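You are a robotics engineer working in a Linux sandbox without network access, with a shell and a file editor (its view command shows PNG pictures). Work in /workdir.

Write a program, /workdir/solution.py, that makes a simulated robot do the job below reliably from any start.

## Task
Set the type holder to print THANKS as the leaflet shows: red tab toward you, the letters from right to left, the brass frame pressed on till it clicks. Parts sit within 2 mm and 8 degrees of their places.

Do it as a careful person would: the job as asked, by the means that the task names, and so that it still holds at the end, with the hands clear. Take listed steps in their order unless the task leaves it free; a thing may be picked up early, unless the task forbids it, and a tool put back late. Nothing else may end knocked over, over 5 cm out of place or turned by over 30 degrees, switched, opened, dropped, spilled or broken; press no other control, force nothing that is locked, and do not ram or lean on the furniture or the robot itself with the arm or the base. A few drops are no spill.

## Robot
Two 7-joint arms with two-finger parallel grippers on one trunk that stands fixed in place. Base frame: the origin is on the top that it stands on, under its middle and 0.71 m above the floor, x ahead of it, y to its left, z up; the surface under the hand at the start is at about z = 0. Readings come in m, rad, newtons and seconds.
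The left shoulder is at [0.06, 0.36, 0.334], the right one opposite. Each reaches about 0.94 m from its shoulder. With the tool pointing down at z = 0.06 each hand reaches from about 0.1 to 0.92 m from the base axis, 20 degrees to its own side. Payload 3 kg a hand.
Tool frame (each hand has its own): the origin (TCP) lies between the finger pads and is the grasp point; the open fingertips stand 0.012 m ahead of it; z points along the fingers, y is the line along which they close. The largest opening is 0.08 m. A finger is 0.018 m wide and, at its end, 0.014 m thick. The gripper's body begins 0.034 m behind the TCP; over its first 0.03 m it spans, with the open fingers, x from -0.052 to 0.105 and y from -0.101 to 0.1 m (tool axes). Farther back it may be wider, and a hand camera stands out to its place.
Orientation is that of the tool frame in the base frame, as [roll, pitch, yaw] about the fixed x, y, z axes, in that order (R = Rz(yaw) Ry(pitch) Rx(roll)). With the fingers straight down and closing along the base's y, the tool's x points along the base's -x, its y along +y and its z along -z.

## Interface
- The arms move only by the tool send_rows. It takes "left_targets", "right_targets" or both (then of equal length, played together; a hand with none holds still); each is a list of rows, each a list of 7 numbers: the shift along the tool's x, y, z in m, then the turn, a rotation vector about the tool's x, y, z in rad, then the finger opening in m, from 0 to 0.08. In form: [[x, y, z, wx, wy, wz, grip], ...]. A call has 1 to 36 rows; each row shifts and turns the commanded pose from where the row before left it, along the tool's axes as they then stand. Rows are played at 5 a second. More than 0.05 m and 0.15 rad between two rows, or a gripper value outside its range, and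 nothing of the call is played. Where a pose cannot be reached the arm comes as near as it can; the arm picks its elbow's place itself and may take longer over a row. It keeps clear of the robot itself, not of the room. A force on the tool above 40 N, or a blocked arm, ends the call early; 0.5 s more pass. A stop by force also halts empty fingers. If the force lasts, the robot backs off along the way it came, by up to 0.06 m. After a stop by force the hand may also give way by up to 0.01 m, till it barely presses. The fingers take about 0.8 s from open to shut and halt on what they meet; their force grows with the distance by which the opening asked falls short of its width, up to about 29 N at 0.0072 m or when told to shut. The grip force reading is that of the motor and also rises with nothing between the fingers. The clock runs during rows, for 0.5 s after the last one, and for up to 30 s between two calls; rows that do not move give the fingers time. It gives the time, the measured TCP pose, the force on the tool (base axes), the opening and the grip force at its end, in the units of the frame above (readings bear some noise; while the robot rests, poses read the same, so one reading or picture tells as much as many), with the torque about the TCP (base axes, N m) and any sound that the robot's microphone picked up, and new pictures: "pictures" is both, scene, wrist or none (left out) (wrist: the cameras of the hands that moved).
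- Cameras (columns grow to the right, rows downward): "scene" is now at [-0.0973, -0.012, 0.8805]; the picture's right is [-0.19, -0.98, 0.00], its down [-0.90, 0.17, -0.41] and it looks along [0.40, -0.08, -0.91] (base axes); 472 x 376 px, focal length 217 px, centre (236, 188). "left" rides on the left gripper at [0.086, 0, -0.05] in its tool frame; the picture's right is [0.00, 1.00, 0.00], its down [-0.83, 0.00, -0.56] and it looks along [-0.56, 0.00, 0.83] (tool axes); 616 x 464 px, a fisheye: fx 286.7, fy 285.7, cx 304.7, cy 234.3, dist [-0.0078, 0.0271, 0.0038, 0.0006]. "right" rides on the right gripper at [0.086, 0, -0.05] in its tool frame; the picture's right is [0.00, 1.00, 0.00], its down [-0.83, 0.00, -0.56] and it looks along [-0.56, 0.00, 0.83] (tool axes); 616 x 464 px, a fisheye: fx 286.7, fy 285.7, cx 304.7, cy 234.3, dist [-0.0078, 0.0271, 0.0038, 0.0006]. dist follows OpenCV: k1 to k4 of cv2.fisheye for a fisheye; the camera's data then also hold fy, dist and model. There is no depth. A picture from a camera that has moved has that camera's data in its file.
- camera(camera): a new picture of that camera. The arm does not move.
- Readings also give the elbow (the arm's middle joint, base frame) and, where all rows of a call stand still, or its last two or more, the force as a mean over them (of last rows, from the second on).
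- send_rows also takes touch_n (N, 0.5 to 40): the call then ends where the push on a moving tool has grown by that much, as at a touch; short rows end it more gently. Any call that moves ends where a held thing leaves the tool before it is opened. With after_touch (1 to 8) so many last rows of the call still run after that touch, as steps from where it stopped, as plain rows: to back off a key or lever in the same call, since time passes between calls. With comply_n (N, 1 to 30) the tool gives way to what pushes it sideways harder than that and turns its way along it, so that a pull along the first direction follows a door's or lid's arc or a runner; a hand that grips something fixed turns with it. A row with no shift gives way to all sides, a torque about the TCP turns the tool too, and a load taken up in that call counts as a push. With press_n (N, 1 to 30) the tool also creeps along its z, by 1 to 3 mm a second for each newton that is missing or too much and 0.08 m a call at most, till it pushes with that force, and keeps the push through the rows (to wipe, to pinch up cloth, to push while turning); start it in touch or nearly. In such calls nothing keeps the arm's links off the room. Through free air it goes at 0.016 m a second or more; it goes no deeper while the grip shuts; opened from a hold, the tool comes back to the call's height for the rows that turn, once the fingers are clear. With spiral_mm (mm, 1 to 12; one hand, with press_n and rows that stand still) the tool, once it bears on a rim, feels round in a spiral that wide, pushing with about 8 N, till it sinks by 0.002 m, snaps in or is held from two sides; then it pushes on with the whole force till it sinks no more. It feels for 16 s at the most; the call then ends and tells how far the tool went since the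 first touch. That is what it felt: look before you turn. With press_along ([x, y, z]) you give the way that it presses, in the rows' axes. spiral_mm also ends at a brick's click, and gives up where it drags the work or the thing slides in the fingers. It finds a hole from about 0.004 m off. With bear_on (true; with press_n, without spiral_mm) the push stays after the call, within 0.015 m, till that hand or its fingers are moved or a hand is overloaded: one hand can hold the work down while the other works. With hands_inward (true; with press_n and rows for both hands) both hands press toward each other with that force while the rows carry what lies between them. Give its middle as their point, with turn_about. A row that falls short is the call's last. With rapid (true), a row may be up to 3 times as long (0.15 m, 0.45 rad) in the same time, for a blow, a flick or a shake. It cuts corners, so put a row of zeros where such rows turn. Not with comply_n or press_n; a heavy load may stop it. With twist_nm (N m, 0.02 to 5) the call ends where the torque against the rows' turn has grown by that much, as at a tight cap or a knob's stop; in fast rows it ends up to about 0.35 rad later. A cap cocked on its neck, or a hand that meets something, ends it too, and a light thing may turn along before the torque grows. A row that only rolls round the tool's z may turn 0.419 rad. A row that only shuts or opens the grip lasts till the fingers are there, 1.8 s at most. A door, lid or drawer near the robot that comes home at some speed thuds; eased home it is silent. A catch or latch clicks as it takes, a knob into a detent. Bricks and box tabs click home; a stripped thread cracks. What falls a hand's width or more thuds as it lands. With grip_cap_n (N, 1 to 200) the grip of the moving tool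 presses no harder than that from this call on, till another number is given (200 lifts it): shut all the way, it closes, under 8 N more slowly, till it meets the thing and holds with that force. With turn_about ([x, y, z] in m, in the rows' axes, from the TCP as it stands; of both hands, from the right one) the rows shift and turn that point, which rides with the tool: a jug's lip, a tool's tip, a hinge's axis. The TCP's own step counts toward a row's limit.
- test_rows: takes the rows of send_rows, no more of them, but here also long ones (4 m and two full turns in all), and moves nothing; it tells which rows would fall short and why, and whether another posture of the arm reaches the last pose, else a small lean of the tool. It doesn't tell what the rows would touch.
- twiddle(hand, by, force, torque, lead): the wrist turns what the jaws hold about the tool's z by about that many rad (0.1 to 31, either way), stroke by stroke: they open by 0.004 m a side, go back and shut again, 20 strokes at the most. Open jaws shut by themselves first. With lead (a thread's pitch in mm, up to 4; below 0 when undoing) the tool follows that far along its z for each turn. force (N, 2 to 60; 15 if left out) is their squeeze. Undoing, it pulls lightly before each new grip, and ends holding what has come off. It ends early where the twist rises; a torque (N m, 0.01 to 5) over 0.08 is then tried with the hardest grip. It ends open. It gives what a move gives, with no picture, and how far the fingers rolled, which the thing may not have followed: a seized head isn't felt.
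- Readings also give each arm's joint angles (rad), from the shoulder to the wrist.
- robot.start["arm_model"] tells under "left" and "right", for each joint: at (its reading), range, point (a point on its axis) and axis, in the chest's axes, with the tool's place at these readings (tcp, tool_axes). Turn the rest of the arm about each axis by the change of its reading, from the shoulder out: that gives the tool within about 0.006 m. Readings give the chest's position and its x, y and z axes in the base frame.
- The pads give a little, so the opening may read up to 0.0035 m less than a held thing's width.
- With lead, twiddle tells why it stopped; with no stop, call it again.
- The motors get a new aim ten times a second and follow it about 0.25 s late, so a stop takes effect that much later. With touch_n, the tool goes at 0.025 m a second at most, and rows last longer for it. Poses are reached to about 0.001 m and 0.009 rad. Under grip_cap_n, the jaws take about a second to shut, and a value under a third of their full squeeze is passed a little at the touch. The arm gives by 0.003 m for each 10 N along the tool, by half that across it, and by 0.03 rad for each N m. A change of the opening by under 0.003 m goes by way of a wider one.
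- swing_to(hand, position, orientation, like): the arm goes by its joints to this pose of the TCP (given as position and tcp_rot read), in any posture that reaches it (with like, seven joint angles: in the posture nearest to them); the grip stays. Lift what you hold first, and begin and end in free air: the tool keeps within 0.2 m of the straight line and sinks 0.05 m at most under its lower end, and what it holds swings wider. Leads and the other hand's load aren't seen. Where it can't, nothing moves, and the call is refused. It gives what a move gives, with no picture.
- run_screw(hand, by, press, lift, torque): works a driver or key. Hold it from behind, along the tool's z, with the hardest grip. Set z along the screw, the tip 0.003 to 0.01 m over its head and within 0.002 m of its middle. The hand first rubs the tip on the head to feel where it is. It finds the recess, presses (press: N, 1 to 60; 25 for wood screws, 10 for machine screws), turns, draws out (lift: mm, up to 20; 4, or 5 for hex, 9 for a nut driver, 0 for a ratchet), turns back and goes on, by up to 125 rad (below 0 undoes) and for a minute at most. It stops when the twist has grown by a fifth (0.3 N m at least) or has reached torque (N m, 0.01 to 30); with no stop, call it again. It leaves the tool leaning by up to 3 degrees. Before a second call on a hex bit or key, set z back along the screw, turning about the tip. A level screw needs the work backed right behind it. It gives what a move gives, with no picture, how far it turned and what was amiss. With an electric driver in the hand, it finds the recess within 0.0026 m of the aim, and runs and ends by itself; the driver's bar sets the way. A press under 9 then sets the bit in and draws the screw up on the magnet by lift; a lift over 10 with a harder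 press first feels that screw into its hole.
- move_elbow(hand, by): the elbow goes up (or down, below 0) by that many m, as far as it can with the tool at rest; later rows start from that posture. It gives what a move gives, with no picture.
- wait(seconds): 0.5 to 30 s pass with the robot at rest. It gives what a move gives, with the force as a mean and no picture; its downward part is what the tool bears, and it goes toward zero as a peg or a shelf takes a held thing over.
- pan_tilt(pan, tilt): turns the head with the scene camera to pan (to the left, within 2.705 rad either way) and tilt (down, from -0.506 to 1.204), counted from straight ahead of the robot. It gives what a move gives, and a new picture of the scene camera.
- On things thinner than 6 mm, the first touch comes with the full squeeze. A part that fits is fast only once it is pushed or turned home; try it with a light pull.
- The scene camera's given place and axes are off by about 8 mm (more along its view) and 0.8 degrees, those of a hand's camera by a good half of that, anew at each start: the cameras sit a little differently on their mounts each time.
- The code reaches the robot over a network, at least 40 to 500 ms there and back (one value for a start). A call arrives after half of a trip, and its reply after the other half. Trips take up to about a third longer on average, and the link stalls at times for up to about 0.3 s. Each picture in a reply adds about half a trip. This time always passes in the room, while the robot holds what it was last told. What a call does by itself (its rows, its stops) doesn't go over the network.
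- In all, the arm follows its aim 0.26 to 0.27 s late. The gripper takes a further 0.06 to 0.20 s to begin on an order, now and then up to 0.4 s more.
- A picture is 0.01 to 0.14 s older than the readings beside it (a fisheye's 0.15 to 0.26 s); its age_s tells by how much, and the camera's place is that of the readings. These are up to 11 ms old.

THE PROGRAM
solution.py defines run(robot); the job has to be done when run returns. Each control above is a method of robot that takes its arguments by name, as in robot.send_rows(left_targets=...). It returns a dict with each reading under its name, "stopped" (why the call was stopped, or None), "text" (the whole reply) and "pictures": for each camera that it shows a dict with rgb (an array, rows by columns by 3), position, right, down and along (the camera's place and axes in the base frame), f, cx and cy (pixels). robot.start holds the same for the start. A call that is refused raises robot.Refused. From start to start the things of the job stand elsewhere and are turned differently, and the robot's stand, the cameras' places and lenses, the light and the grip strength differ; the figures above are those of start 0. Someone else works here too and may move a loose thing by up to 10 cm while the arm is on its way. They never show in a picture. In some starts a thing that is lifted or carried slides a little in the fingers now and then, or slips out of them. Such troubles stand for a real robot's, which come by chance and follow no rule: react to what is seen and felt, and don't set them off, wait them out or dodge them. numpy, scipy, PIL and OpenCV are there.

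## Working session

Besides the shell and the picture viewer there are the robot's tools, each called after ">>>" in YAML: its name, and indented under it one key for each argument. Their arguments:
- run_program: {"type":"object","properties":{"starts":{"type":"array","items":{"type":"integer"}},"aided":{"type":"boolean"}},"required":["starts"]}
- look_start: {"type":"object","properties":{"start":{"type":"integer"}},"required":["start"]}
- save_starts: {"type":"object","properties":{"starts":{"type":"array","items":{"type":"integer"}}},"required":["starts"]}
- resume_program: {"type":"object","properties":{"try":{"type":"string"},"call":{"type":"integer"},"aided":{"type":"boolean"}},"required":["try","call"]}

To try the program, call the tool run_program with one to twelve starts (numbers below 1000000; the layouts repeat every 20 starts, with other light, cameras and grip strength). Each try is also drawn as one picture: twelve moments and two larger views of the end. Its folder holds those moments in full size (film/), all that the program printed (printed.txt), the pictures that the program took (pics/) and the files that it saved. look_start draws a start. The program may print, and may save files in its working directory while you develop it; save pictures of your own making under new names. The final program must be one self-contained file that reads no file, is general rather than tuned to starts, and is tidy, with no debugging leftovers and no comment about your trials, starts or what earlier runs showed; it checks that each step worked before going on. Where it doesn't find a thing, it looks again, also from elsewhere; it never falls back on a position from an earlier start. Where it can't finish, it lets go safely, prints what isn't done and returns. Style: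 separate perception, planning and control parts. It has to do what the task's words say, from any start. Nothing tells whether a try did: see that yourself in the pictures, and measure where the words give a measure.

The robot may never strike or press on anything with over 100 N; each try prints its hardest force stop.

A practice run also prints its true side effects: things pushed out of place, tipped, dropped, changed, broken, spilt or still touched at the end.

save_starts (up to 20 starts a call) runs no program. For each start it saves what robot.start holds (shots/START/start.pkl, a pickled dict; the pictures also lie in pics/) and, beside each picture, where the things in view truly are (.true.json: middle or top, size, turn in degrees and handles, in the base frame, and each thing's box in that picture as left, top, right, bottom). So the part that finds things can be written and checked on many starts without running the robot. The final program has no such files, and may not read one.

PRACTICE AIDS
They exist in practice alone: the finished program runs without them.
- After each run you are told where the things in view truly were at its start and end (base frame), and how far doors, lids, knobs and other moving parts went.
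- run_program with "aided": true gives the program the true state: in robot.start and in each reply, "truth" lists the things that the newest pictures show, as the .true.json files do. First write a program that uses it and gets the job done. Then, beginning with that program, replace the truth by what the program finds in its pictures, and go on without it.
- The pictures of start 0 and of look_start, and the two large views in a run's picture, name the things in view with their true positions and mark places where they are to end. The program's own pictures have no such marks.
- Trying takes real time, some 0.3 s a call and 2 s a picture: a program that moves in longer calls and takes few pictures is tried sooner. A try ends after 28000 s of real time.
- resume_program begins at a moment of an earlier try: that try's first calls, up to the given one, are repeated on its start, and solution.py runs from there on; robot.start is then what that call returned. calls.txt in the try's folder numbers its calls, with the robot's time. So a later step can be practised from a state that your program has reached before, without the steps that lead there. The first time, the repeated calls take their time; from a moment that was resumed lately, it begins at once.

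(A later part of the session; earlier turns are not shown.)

View /workdir/v/a.png

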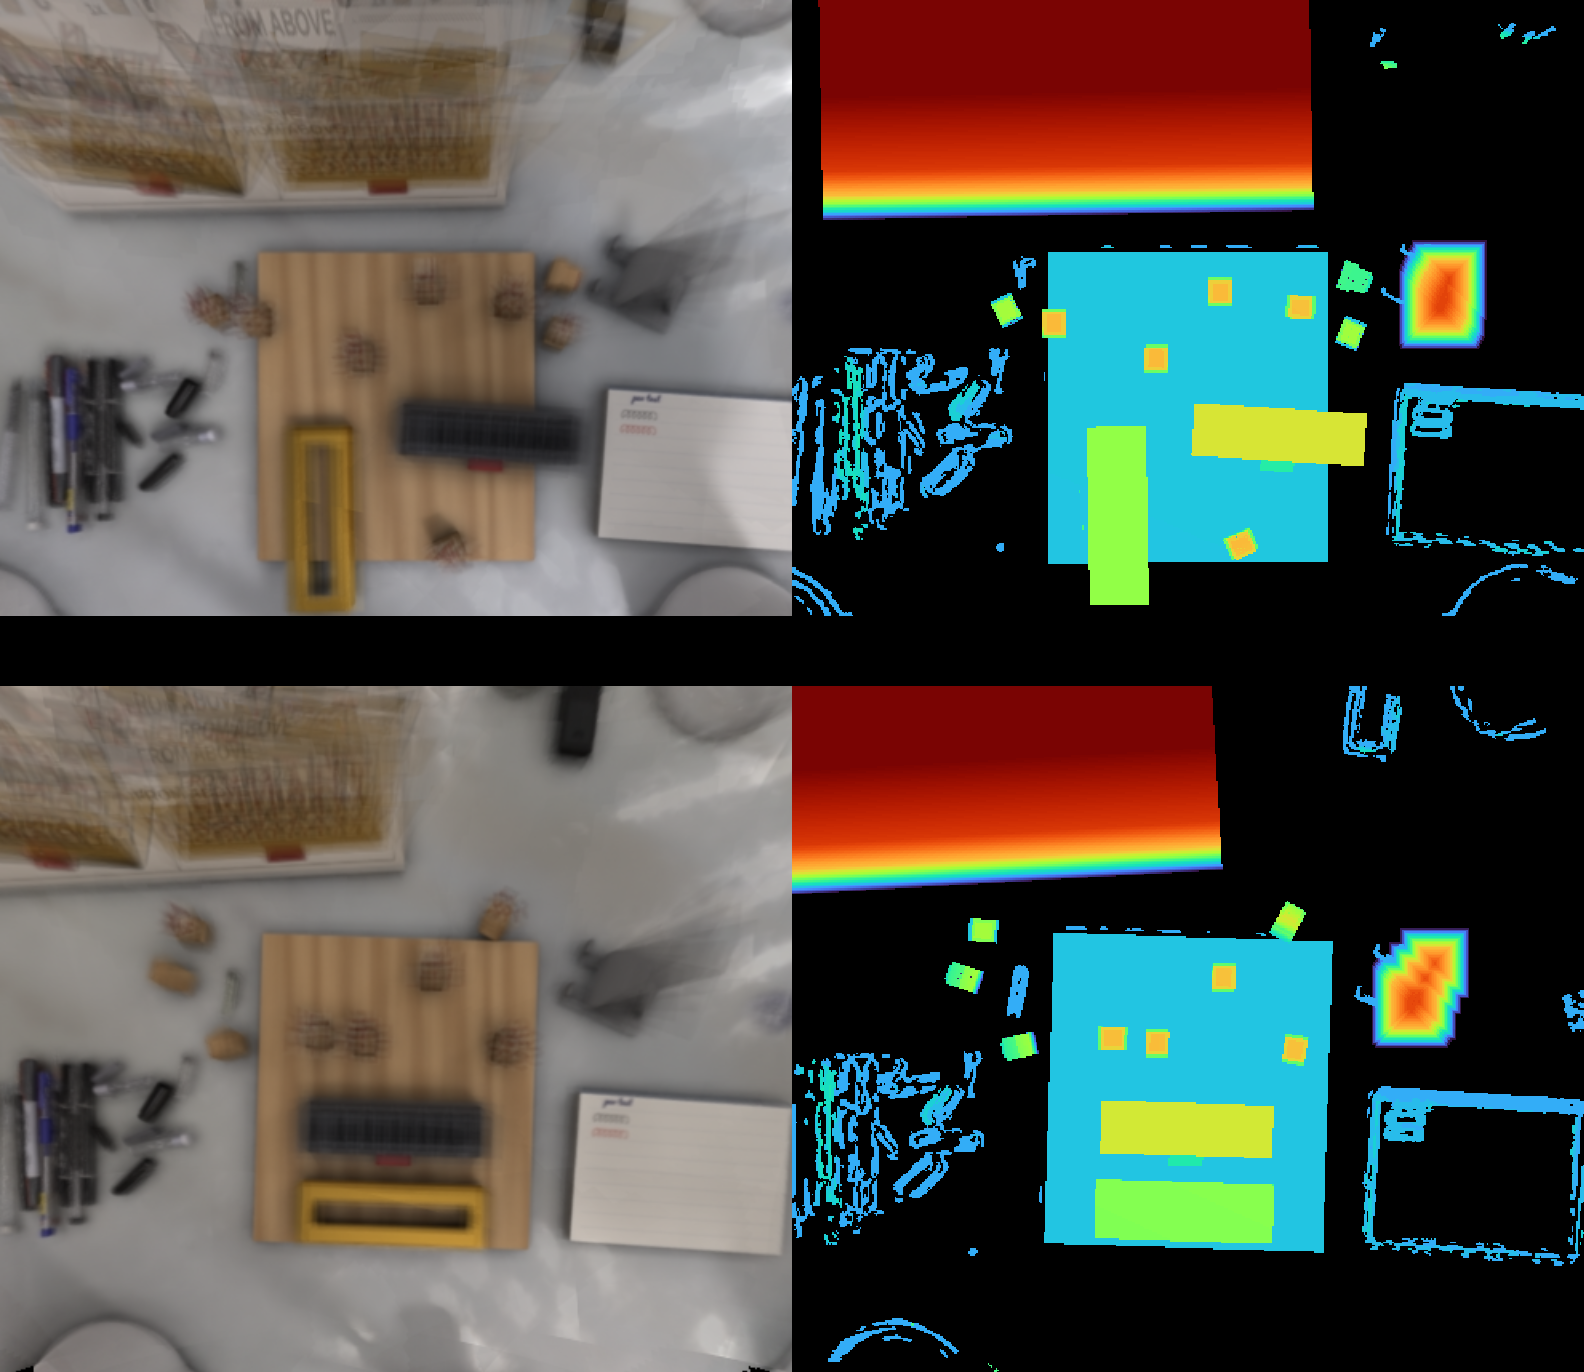

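```bash
cd /workdir && ls -la . src dev data | head -150 && wc -l src/*.py && cat src/a_geometry.py src/b_models.py
```

```text
.:
total 176
drwxr-xr-x 10 agent agent  4096 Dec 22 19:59 .
drwxr-xr-x 22 root  root   4096 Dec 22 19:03 ..
-rwxr-xr-x  1 agent agent    49 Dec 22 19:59 build.sh
drwxr-xr-x  2 agent agent  4096 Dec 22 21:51 data
drwxr-xr-x  2 agent agent  4096 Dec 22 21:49 dev
-rwxr-xr-x  1 agent agent    60 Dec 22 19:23 last.sh
-rw-r--r--  1 agent agent 58887 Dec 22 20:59 lib.py
-rw-r--r--  1 agent agent   307 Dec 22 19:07 mont.py
drwxr-xr-x  2 agent agent  4096 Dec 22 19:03 pics
drwxr-xr-x 32 agent agent  4096 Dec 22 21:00 runs
drwxr-xr-x 22 agent agent  4096 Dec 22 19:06 shots
-rw-r--r--  1 agent agent 59543 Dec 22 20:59 solution.py
drwxr-xr-x  2 agent agent  4096 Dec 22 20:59 src
drwxr-xr-x  3 agent agent  4096 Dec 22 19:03 start0
-rw-r--r--  1 agent agent   849 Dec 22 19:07 tab.py
drwxr-xr-x  2 agent agent  4096 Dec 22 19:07 v

data:
total 256248
drwxr-xr-x  2 agent agent     4096 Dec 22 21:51 .
drwxr-xr-x 10 agent agent     4096 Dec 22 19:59 ..
-rw-r--r--  1 agent agent  9486517 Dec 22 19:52 0.pkl
-rw-r--r--  1 agent agent 12936277 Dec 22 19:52 1.pkl
-rw-r--r--  1 agent agent  9486359 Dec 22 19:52 10.pkl
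-rw-r--r--  1 agent agent 11211501 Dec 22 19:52 11.pkl
-rw-r--r--  1 agent agent  9486424 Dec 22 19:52 12.pkl
-rw-r--r--  1 agent agent 12935989 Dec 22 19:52 13.pkl
-rw-r--r--  1 agent agent 11211228 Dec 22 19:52 14.pkl
-rw-r--r--  1 agent agent  9486453 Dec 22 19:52 15.pkl
-rw-r--r--  1 agent agent 11211327 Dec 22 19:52 16.pkl
-rw-r--r--  1 agent agent  9486483 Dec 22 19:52 17.pkl
-rw-r--r--  1 agent agent 12936115 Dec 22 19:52 18.pkl
-rw-r--r--  1 agent agent  7761575 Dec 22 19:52 19.pkl
-rw-r--r--  1 agent agent  9486360 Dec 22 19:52 2.pkl
-rw-r--r--  1 agent agent  9486340 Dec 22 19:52 3.pkl
-rw-r--r--  1 agent agent 11211329 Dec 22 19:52 4.pkl
-rw-r--r--  1 agent agent 11211183 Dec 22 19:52 5.pkl
-rw-r--r--  1 agent agent  9486435 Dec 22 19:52 6.pkl
-rw-r--r--  1 agent agent 11211270 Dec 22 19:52 7.pkl
-rw-r--r--  1 agent agent  9486412 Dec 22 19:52 8.pkl
-rw-r--r--  1 agent agent 11211332 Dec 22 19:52 9.pkl
-rw-r--r--  1 agent agent     2430 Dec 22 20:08 blk0.pkl
-rw-r--r--  1 agent agent     2921 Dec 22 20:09 blk1.pkl
-rw-r--r--  1 agent agent     2430 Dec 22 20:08 blk10.pkl
-rw-r--r--  1 agent agent     2752 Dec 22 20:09 blk11.pkl
-rw-r--r--  1 agent agent     2593 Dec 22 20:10 blk12.pkl
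-rw-r--r--  1 agent agent     2758 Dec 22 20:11 blk13.pkl
-rw-r--r--  1 agent agent     2596 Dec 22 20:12 blk14.pkl
-rw-r--r--  1 agent agent     2267 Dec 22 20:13 blk15.pkl
-rw-r--r--  1 agent agent     2426 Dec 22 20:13 blk16.pkl
-rw-r--r--  1 agent agent     2594 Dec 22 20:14 blk17.pkl
-rw-r--r--  1 agent agent     2594 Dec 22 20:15 blk18.pkl
-rw-r--r--  1 agent agent     2102 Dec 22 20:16 blk19.pkl
-rw-r--r--  1 agent agent     2755 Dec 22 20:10 blk2.pkl
-rw-r--r--  1 agent agent     2428 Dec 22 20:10 blk3.pkl
-rw-r--r--  1 agent agent     2431 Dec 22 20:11 blk4.pkl
-rw-r--r--  1 agent agent     2427 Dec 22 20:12 blk5.pkl
-rw-r--r--  1 agent agent     2428 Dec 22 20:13 blk6.pkl
-rw-r--r--  1 agent agent     2262 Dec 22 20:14 blk7.pkl
-rw-r--r--  1 agent agent     2430 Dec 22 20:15 blk8.pkl
-rw-r--r--  1 agent agent     2431 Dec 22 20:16 blk9.pkl
-rw-r--r--  1 agent agent      761 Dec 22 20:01 cal0.pkl
-rw-r--r--  1 agent agent      761 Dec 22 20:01 cal1.pkl
-rw-r--r--  1 agent agent      761 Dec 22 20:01 cal10.pkl
-rw-r--r--  1 agent agent      761 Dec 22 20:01 cal11.pkl
-rw-r--r--  1 agent agent      761 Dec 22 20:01 cal12.pkl
-rw-r--r--  1 agent agent      761 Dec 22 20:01 cal13.pkl
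-rw-r--r--  1 agent agent      761 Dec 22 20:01 cal14.pkl
-rw-r--r--  1 agent agent      761 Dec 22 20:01 cal15.pkl
-rw-r--r--  1 agent agent      761 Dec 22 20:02 cal16.pkl
-rw-r--r--  1 agent agent      761 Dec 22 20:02 cal17.pkl
-rw-r--r--  1 agent agent      761 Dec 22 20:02 cal18.pkl
-rw-r--r--  1 agent agent      761 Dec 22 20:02 cal19.pkl
-rw-r--r--  1 agent agent      761 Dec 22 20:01 cal2.pkl
-rw-r--r--  1 agent agent      761 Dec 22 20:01 cal3.pkl
-rw-r--r--  1 agent agent      761 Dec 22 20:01 cal4.pkl
-rw-r--r--  1 agent agent      761 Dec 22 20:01 cal5.pkl
-rw-r--r--  1 agent agent      761 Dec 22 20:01 cal6.pkl
-rw-r--r--  1 agent agent      761 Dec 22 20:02 cal7.pkl
-rw-r--r--  1 agent agent      761 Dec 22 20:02 cal8.pkl
-rw-r--r--  1 agent agent      761 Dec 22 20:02 cal9.pkl
-rw-r--r--  1 agent agent  1057322 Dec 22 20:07 pts0.pkl
-rw-r--r--  1 agent agent  1097362 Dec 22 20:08 pts1.pkl
-rw-r--r--  1 agent agent   988442 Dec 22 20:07 pts10.pkl
-rw-r--r--  1 agent agent  1171618 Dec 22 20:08 pts11.pkl
-rw-r--r--  1 agent agent  1105930 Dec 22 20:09 pts12.pkl
-rw-r--r--  1 agent agent  1103298 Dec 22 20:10 pts13.pkl
-rw-r--r--  1 agent agent  1208074 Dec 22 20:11 pts14.pkl
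-rw-r--r--  1 agent agent  1091258 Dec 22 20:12 pts15.pkl
-rw-r--r--  1 agent agent  1056202 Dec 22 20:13 pts16.pkl
-rw-r--r--  1 agent agent  1251194 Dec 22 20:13 pts17.pkl
-rw-r--r--  1 agent agent  1062082 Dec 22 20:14 pts18.pkl
-rw-r--r--  1 agent agent  1015882 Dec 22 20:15 pts19.pkl
-rw-r--r--  1 agent agent  1141938 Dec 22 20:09 pts2.pkl
-rw-r--r--  1 agent agent  1259314 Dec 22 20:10 pts3.pkl
-rw-r--r--  1 agent agent  1258418 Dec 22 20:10 pts4.pkl
-rw-r--r--  1 agent agent  1185058 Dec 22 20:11 pts5.pkl
-rw-r--r--  1 agent agent  1180466 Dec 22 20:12 pts6.pkl
-rw-r--r--  1 agent agent  1222914 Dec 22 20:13 pts7.pkl
-rw-r--r--  1 agent agent  1040466 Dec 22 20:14 pts8.pkl
-rw-r--r--  1 agent agent  1094898 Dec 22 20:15 pts9.pkl
-rw-r--r--  1 agent agent   851711 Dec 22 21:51 scene13.pkl
-rw-r--r--  1 agent agent   764594 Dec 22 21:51 scene3.pkl
-rw-r--r--  1 agent agent 13730727 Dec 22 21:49 sv13.pkl
-rw-r--r--  1 agent agent 13730837 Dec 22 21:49 sv3.pkl

dev:
total 92
drwxr-xr-x  2 agent agent 4096 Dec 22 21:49 .
drwxr-xr-x 10 agent agent 4096 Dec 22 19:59 ..
-rw-r--r--  1 agent agent 3947 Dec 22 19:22 ba0.py
-rw-r--r--  1 agent agent 3042 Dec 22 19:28 base.py
-rw-r--r--  1 agent agent 1177 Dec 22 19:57 col.py
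-rw-r--r--  1 agent agent  402 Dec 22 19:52 data.py
-rw-r--r--  1 agent agent 2833 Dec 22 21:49 dv.py
-rw-r--r--  1 agent agent 1169 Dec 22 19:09 e1.py
-rw-r--r--  1 agent agent 1755 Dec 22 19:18 e2.py
-rw-r--r--  1 agent agent 2104 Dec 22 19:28 e3.py
-rw-r--r--  1 agent agent 2185 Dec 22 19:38 e4.py
-rw-r--r--  1 agent agent 1977 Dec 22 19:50 e5.py
-rw-r--r--  1 agent agent 1045 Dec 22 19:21 geo0.py
-rw-r--r--  1 agent agent  656 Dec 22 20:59 hook_survey.py
-rw-r--r--  1 agent agent  817 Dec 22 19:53 lt.py
-rw-r--r--  1 agent agent 1461 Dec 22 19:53 lt2.py
-rwxr-xr-x  1 agent agent  205 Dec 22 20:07 par.sh
-rw-r--r--  1 agent agent  388 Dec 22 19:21 t1.py
-rw-r--r--  1 agent agent 1179 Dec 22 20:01 t2.py
-rw-r--r--  1 agent agent  433 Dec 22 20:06 t3.py
-rw-r--r--  1 agent agent 1585 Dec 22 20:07 t4.py
-rw-r--r--  1 agent agent 1925 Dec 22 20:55 t5.py
-rw-r--r--  1 agent agent 1147 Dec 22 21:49 t6.py

src:
total 76
drwxr-xr-x  2 agent agent 4096 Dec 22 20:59 .
drwxr-xr-x 10 agent agent 4096 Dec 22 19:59 ..
-rw-r--r--  1 agent agent 3760 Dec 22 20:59 a_geometry.py
-rw-r--r--  1 agent agent 7385 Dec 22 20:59 b_models.py
-rw-r--r--  1 agent agent 7471 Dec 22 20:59 c_views.py
-rw-r--r--  1 agent agent 6420 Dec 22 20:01 d_fitting.py
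-rw-r--r--  1 agent agent 7805 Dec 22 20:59 e_search.py
-rw-r--r--  1 agent agent 2684 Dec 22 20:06 f_stereo.py
-rw-r--r--  1 agent agent 5721 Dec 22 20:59 g_blocks.py
-rw-r--r--  1 agent agent 7512 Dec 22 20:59 h_scene.py
-rw-r--r--  1 agent agent 2768 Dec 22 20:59 i_reach.py
-rw-r--r--  1 agent agent 3712 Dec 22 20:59 k_control.py
-rw-r--r--  1 agent agent 3649 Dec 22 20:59 m_survey.py
  122 src/a_geometry.py
  189 src/b_models.py
  176 src/c_views.py
  123 src/d_fitting.py
  150 src/e_search.py
   48 src/f_stereo.py
  110 src/g_blocks.py
  168 src/h_scene.py
   57 src/i_reach.py
   89 src/k_control.py
   79 src/m_survey.py
 1311 total
"""Set the type holder to print THANKS and press the brass frame on.

Parts of the program, in order: geometry, models of the things, perception,
planning, control, and the job itself. Poses are 4 x 4 matrices; lengths are in
metres and angles in radians.
"""
import itertools
from dataclasses import dataclass, field

import cv2
import numpy as np
from numpy.lib.stride_tricks import sliding_window_view
from scipy import ndimage
from scipy.linalg import block_diag
from scipy.spatial import cKDTree
from scipy.spatial.transform import Rotation

# =============================================================================
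# Geometry
# =============================================================================
MM = 0.001
DEG = np.pi / 180
UP = np.array([0.0, 0.0, 1.0])
FINGERS_DOWN = np.diag([-1.0, 1.0, -1.0, 1.0])
inverse = np.linalg.inv


def pose(position=(0, 0, 0), axes=None):
    result = np.eye(4)
    result[:3, 3] = position
    if axes is not None:
        result[:3, :3] = axes
    return result


def shift(x=0.0, y=0.0, z=0.0):
    return pose((x, y, z))


def turn(x=0.0, y=0.0, z=0.0):
    return pose(axes=Rotation.from_rotvec((x, y, z)).as_matrix())


def nudge(step):
    """The pose of a shift and a rotation vector, six numbers in all."""
    return shift(*step[:3]) @ turn(*step[3:])


def offset(start, end):
    """The six numbers with start @ nudge(numbers) == end."""
    relative = inverse(start) @ end
    return np.r_[relative[:3, 3], Rotation.from_matrix(relative[:3, :3]).as_rotvec()]


def transform(by, points):
    return np.asarray(points) @ by[:3, :3].T + by[:3, 3]


def placed(like, position):
    return pose(position, like[:3, :3])


def unit(vectors):
    return vectors / (np.linalg.norm(vectors, axis=-1, keepdims=True) + 1e-12)


def wrap(angle):
    return (angle + np.pi) % (2 * np.pi) - np.pi


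def distance(a, b):
    return float(np.linalg.norm(a[:3, 3] - b[:3, 3]))


def tilt_of(thing):
    return float(np.arccos(np.clip(thing[2, 2], -1, 1)))


def yaw_of(thing):
    """The turn about the vertical that is left once the tilt is taken out."""
    return float(np.arctan2(thing[1, 0] - thing[0, 1], thing[0, 0] + thing[1, 1]))


def tool_pose(position, yaw=0.0, pitch=0.0):
    """Fingers down; a positive pitch raises the camera's side of the hand."""
    return pose(position) @ turn(z=yaw) @ FINGERS_DOWN @ turn(y=pitch)


def box(x, y, z):
    """A box from its three ranges in mm; one number stands for a centred size."""
    ranges = [(-r / 2, r / 2) if np.isscalar(r) else r for r in (x, y, z)]
    return np.array(ranges, float).T * MM


def corners(solid):
    return np.array(list(itertools.product(*solid.T)))


def surface_points(solid, spacing):
    counts = np.ceil((solid[1] - solid[0]) / spacing).astype(int) + 1
    axes = [np.linspace(low, high, count) for low, high, count in zip(*solid, counts)]
    points = np.stack(np.meshgrid(*axes, indexing="ij"), -1).reshape(-1, 3)
    return points[(np.isclose(points, solid[0]) | np.isclose(points, solid[1])).any(1)]


def hidden_by(solids, points, eye):
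    """Whether one of the boxes cuts the line from each point to the eye."""
    rays = eye - points
    rays = np.where(np.abs(rays) < 1e-9, 1e-9, rays)[:, None]
    first = (solids[:, 0] - points[:, None]) / rays
    second = (solids[:, 1] - points[:, None]) / rays
    enters = np.minimum(first, second).max(2)
    leaves = np.maximum(first, second).min(2)
    return ((enters < leaves) & (leaves > 0) & (enters < 1)).any(1)


def gap_to(solids, points):
    """The distance from each point to the nearest of the boxes."""
    outside = np.maximum(solids[:, 0] - points[:, None], points[:, None] - solids[:, 1])
    return np.linalg.norm(np.maximum(outside, 0), axis=2).min(1)


# =============================================================================
# Models of the things
# =============================================================================
WORD = "THANKS"
HALF_TURN_LETTERS = "HNS"
STROKE_WIDTH = 2.7 * MM
# Centre lines of the mirrored letters as seen from above, as x, y, x, y ... in mm.
STROKES = {
    "T": [(-5.7, 6.8, 5.7, 6.8), (0, 6.8, 0, -6.8)],
    "H": [(-5.7, 6.8, -5.7, -6.8), (5.7, 6.8, 5.7, -6.8), (-5.7, 0, 5.7, 0)],
    "A": [(-5.7, -6.8, 0, 6.8, 5.7, -6.8), (-3.9, -2.7, 3.9, -2.7)],
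    "N": [(-5.7, 6.8, -5.7, -6.8, 5.7, 6.8, 5.7, -6.8)],
    "K": [(5.7, 6.8, 5.7, -6.8), (5.7, -1.6, -4.8, 6.8), (1.8, 1.2, -5.7, -6.8)],
    "S": [(-5.1, 4.9, -2.9, 6.4, -0.4, 6.8, 3.3, 6.1, 5.2, 4.1, 4.0, 1.4,
           -4.0, -1.4, -5.2, -4.1, -3.3, -6.1, 0.4, -6.8, 2.9, -6.4, 5.1, -4.9)],
    "E": [(-5.7, 6.8, 5.7, 6.8, 5.7, -6.8, -5.7, -6.8), (5.7, 0, -3.4, 0)],
    "L": [(5.7, 6.8, 5.7, -6.8, -5.7, -6.8)],
}
LETTER_LEVEL = 15 * MM
POCKET_PITCH = 23.4
POCKET_DEPTH = 12 * MM
BOARD_HEIGHT = 12 * MM


@dataclass
class Edges:
    """Points on a thing's edges, with the way each edge runs and faces."""

    points: np.ndarray
    along: np.ndarray
    outward: np.ndarray

    def __getitem__(self, chosen):
        return Edges(self.points[chosen], self.along[chosen], self.outward[chosen])

    def __add__(self, other):
        return Edges(*(np.vstack(pair) for pair in zip(vars(self).values(), vars(other).values())))


def edges_of(solids, spacing):
    """The edges of the union of boxes, leaving out joints within a flat face."""
    found = []
    for solid, axis in itertools.product(solids, range(3)):
        along, first, second = np.roll(np.eye(3), -axis, axis=0)
        length = solid[1, axis] - solid[0, axis]
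        count = int(round(length / spacing))
        quadrants = np.array([a * first + b * second for a in (-1, 1) for b in (-1, 1)])
        for corner in corners(solid)[corners(solid)[:, axis] == solid[0, axis]]:
            for index in range(count):
                point = corner + along * length * (index + 0.5) / count
                filled = gap_to(solids, point + 1e-5 * quadrants) == 0
                if filled.sum() in (1, 3):
                    found.append([point, along, unit(-quadrants[filled].sum(0))])
    return Edges(*np.array(found).swapaxes(0, 1))


def stroke_segments(letter):
    lines = [np.reshape(line, (-1, 2)) * MM for line in STROKES[letter]]
    return np.vstack([np.stack([line[:-1], line[1:]], 1) for line in lines])


def gap_to_strokes(letter, points):
    starts, ends = stroke_segments(letter).swapaxes(0, 1)
    spans, relative = ends - starts, points[..., None, :2] - starts
    share = np.clip((relative * spans).sum(-1) / (spans ** 2).sum(-1), 0, 1)
    return np.linalg.norm(relative - share[..., None] * spans, axis=-1).min(-1) - STROKE_WIDTH / 2


def letter_edges(letter):
    found = []
    for start, end in stroke_segments(letter):
        along = np.r_[unit(end - start), 0]
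        shares = np.linspace(0, 1, 1 + int(round(np.linalg.norm(end - start) / (1.5 * MM))))
        for share, side in itertools.product(shares, (-1, 1)):
            outward = side * np.cross(UP, along)
            middle = np.r_[start + share * (end - start), LETTER_LEVEL]
            found.append([middle + outward * STROKE_WIDTH / 2, along, outward])
    edges = Edges(*np.array(found).swapaxes(0, 1))
    return edges[gap_to_strokes(letter, edges.points + MM * edges.outward) > 0.9 * MM]


@dataclass
class Shape:
    """A kind of thing: its boxes, and the edges by which it is seen."""

    name: str
    solids: np.ndarray
    edges: Edges = None

    def __post_init__(self):
        self.solids = np.array(self.solids)
        self.corners = np.vstack([corners(solid) for solid in self.solids])
        self.skin = np.vstack([surface_points(solid, 1.4 * MM) for solid in self.solids])
        if self.edges is None:
            self.edges = edges_of(self.solids, 4 * MM)


def make_block():
    """Foot, neck and letter; the origin is the middle of the foot's top."""
    wood = np.array([box(19.8, 25.8, (-12, -0.4)), box(19.8, 19.8, (-0.4, 13.1))])
    plate = edges_of(np.array([box(19, 19, (13, 14))]), 3 * MM)
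    return Shape("block", [*wood, box(13, 15, (13, 16))],
                 edges_of(wood, 3 * MM) + plate[plate.points[:, 2] > 13.9 * MM])


def make_holder():
    """The origin is the middle of the top; x runs toward the first letter."""
    body = np.array([box(160, 48, (-22, 0))])
    edges = edges_of(body, 5 * MM)
    for index in range(len(WORD)):
        hollow = box(20.7, 26.8, (-12, 0)) + pocket(index)[:3, 3]
        rim = edges_of(hollow[None], 4 * MM)
        edges += Edges(rim.points, rim.along, -rim.outward)
    return Shape("holder", [*body, box(30, (-34, -24), (-22, -16))],
                 edges[edges.points[:, 2] == 0])


def make_frame():
    """The origin is the middle of the top."""
    body = np.array([box(166, 54, (-14.5, 0))])
    window = edges_of(np.array([box(138.8, 21.8, (-2.5, 0))]), 4 * MM)
    window = window[window.points[:, 2] == 0]
    return Shape("frame", body,
                 edges_of(body, 5 * MM) + Edges(window.points, window.along, -window.outward))


def make_board():
    body = np.array([box(260, 290, (-12, 0))])
    return Shape("board", body, edges_of(body, 8 * MM))


def pocket(index):
    """The pose of a seated block in the holder's frame."""
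    return shift(x=((len(WORD) - 1) / 2 - index) * POCKET_PITCH * MM)


BLOCK, HOLDER, FRAME, BOARD = make_block(), make_holder(), make_frame(), make_board()
LETTER_EDGES = {letter: letter_edges(letter) for letter in STROKES}
WOOD_SPOTS = np.vstack([surface_points(solid, 20 * MM) for solid in
                        (box(20, 14, (-8, -4)), box(10, 26, (-8, -4)), box(10, 14, (-12, -12)),
                         box(20, 10, (3, 8)), box(10, 20, (4, 9)))])
LETTER_SPOTS = surface_points(box(10, 12, (16, 16)), 4 * MM)
FRAME_SEAT = shift(z=2.5 * MM)


@dataclass(eq=False)
class Thing:
    shape: Shape
    pose: np.ndarray
    letter: str = None

    @property
    def position(self):
        return self.pose[:3, 3]

    @property
    def bottom(self):
        return transform(self.pose, self.shape.corners)[:, 2].min()

    @property
    def skin(self):
        return transform(self.pose, self.shape.skin)

    def at(self, new_pose):
        return Thing(self.shape, new_pose, self.letter)

    def gap_to(self, points):
        return gap_to(self.shape.solids, transform(inverse(self.pose), points))

    def hides(self, points, eye):
        inward = inverse(self.pose)
        shrunk = self.shape.solids + np.array([[0.1 * MM], [-0.1 * MM]])
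        return hidden_by(shrunk, transform(inward, points), transform(inward, eye))


def finger_solids(gap):
    half = gap / MM / 2
    one = np.array([box(18, (half, half + 14), (-5, 12)),
                    box(19, (half + 3, half + 21), (-12, -5)),
                    box(21, (half + 9, half + 27), (-34, -12))])
    return np.vstack([one, np.sort(one * (1, -1, 1), axis=1)])


HAND_SOLIDS = np.array([box(42, 202, (-44, -34)), box(64, 202, (-100, -44)),
                        box((-52, -30), 44, (-75, -42)), box((30, 97), 50, (-70, -40)),
                        box((97, 107), 50, (-70, -48))])
WRIST_SOLIDS = np.array([box(110, 110, (-150, -100)), box(190, 190, (-300, -150))])
```

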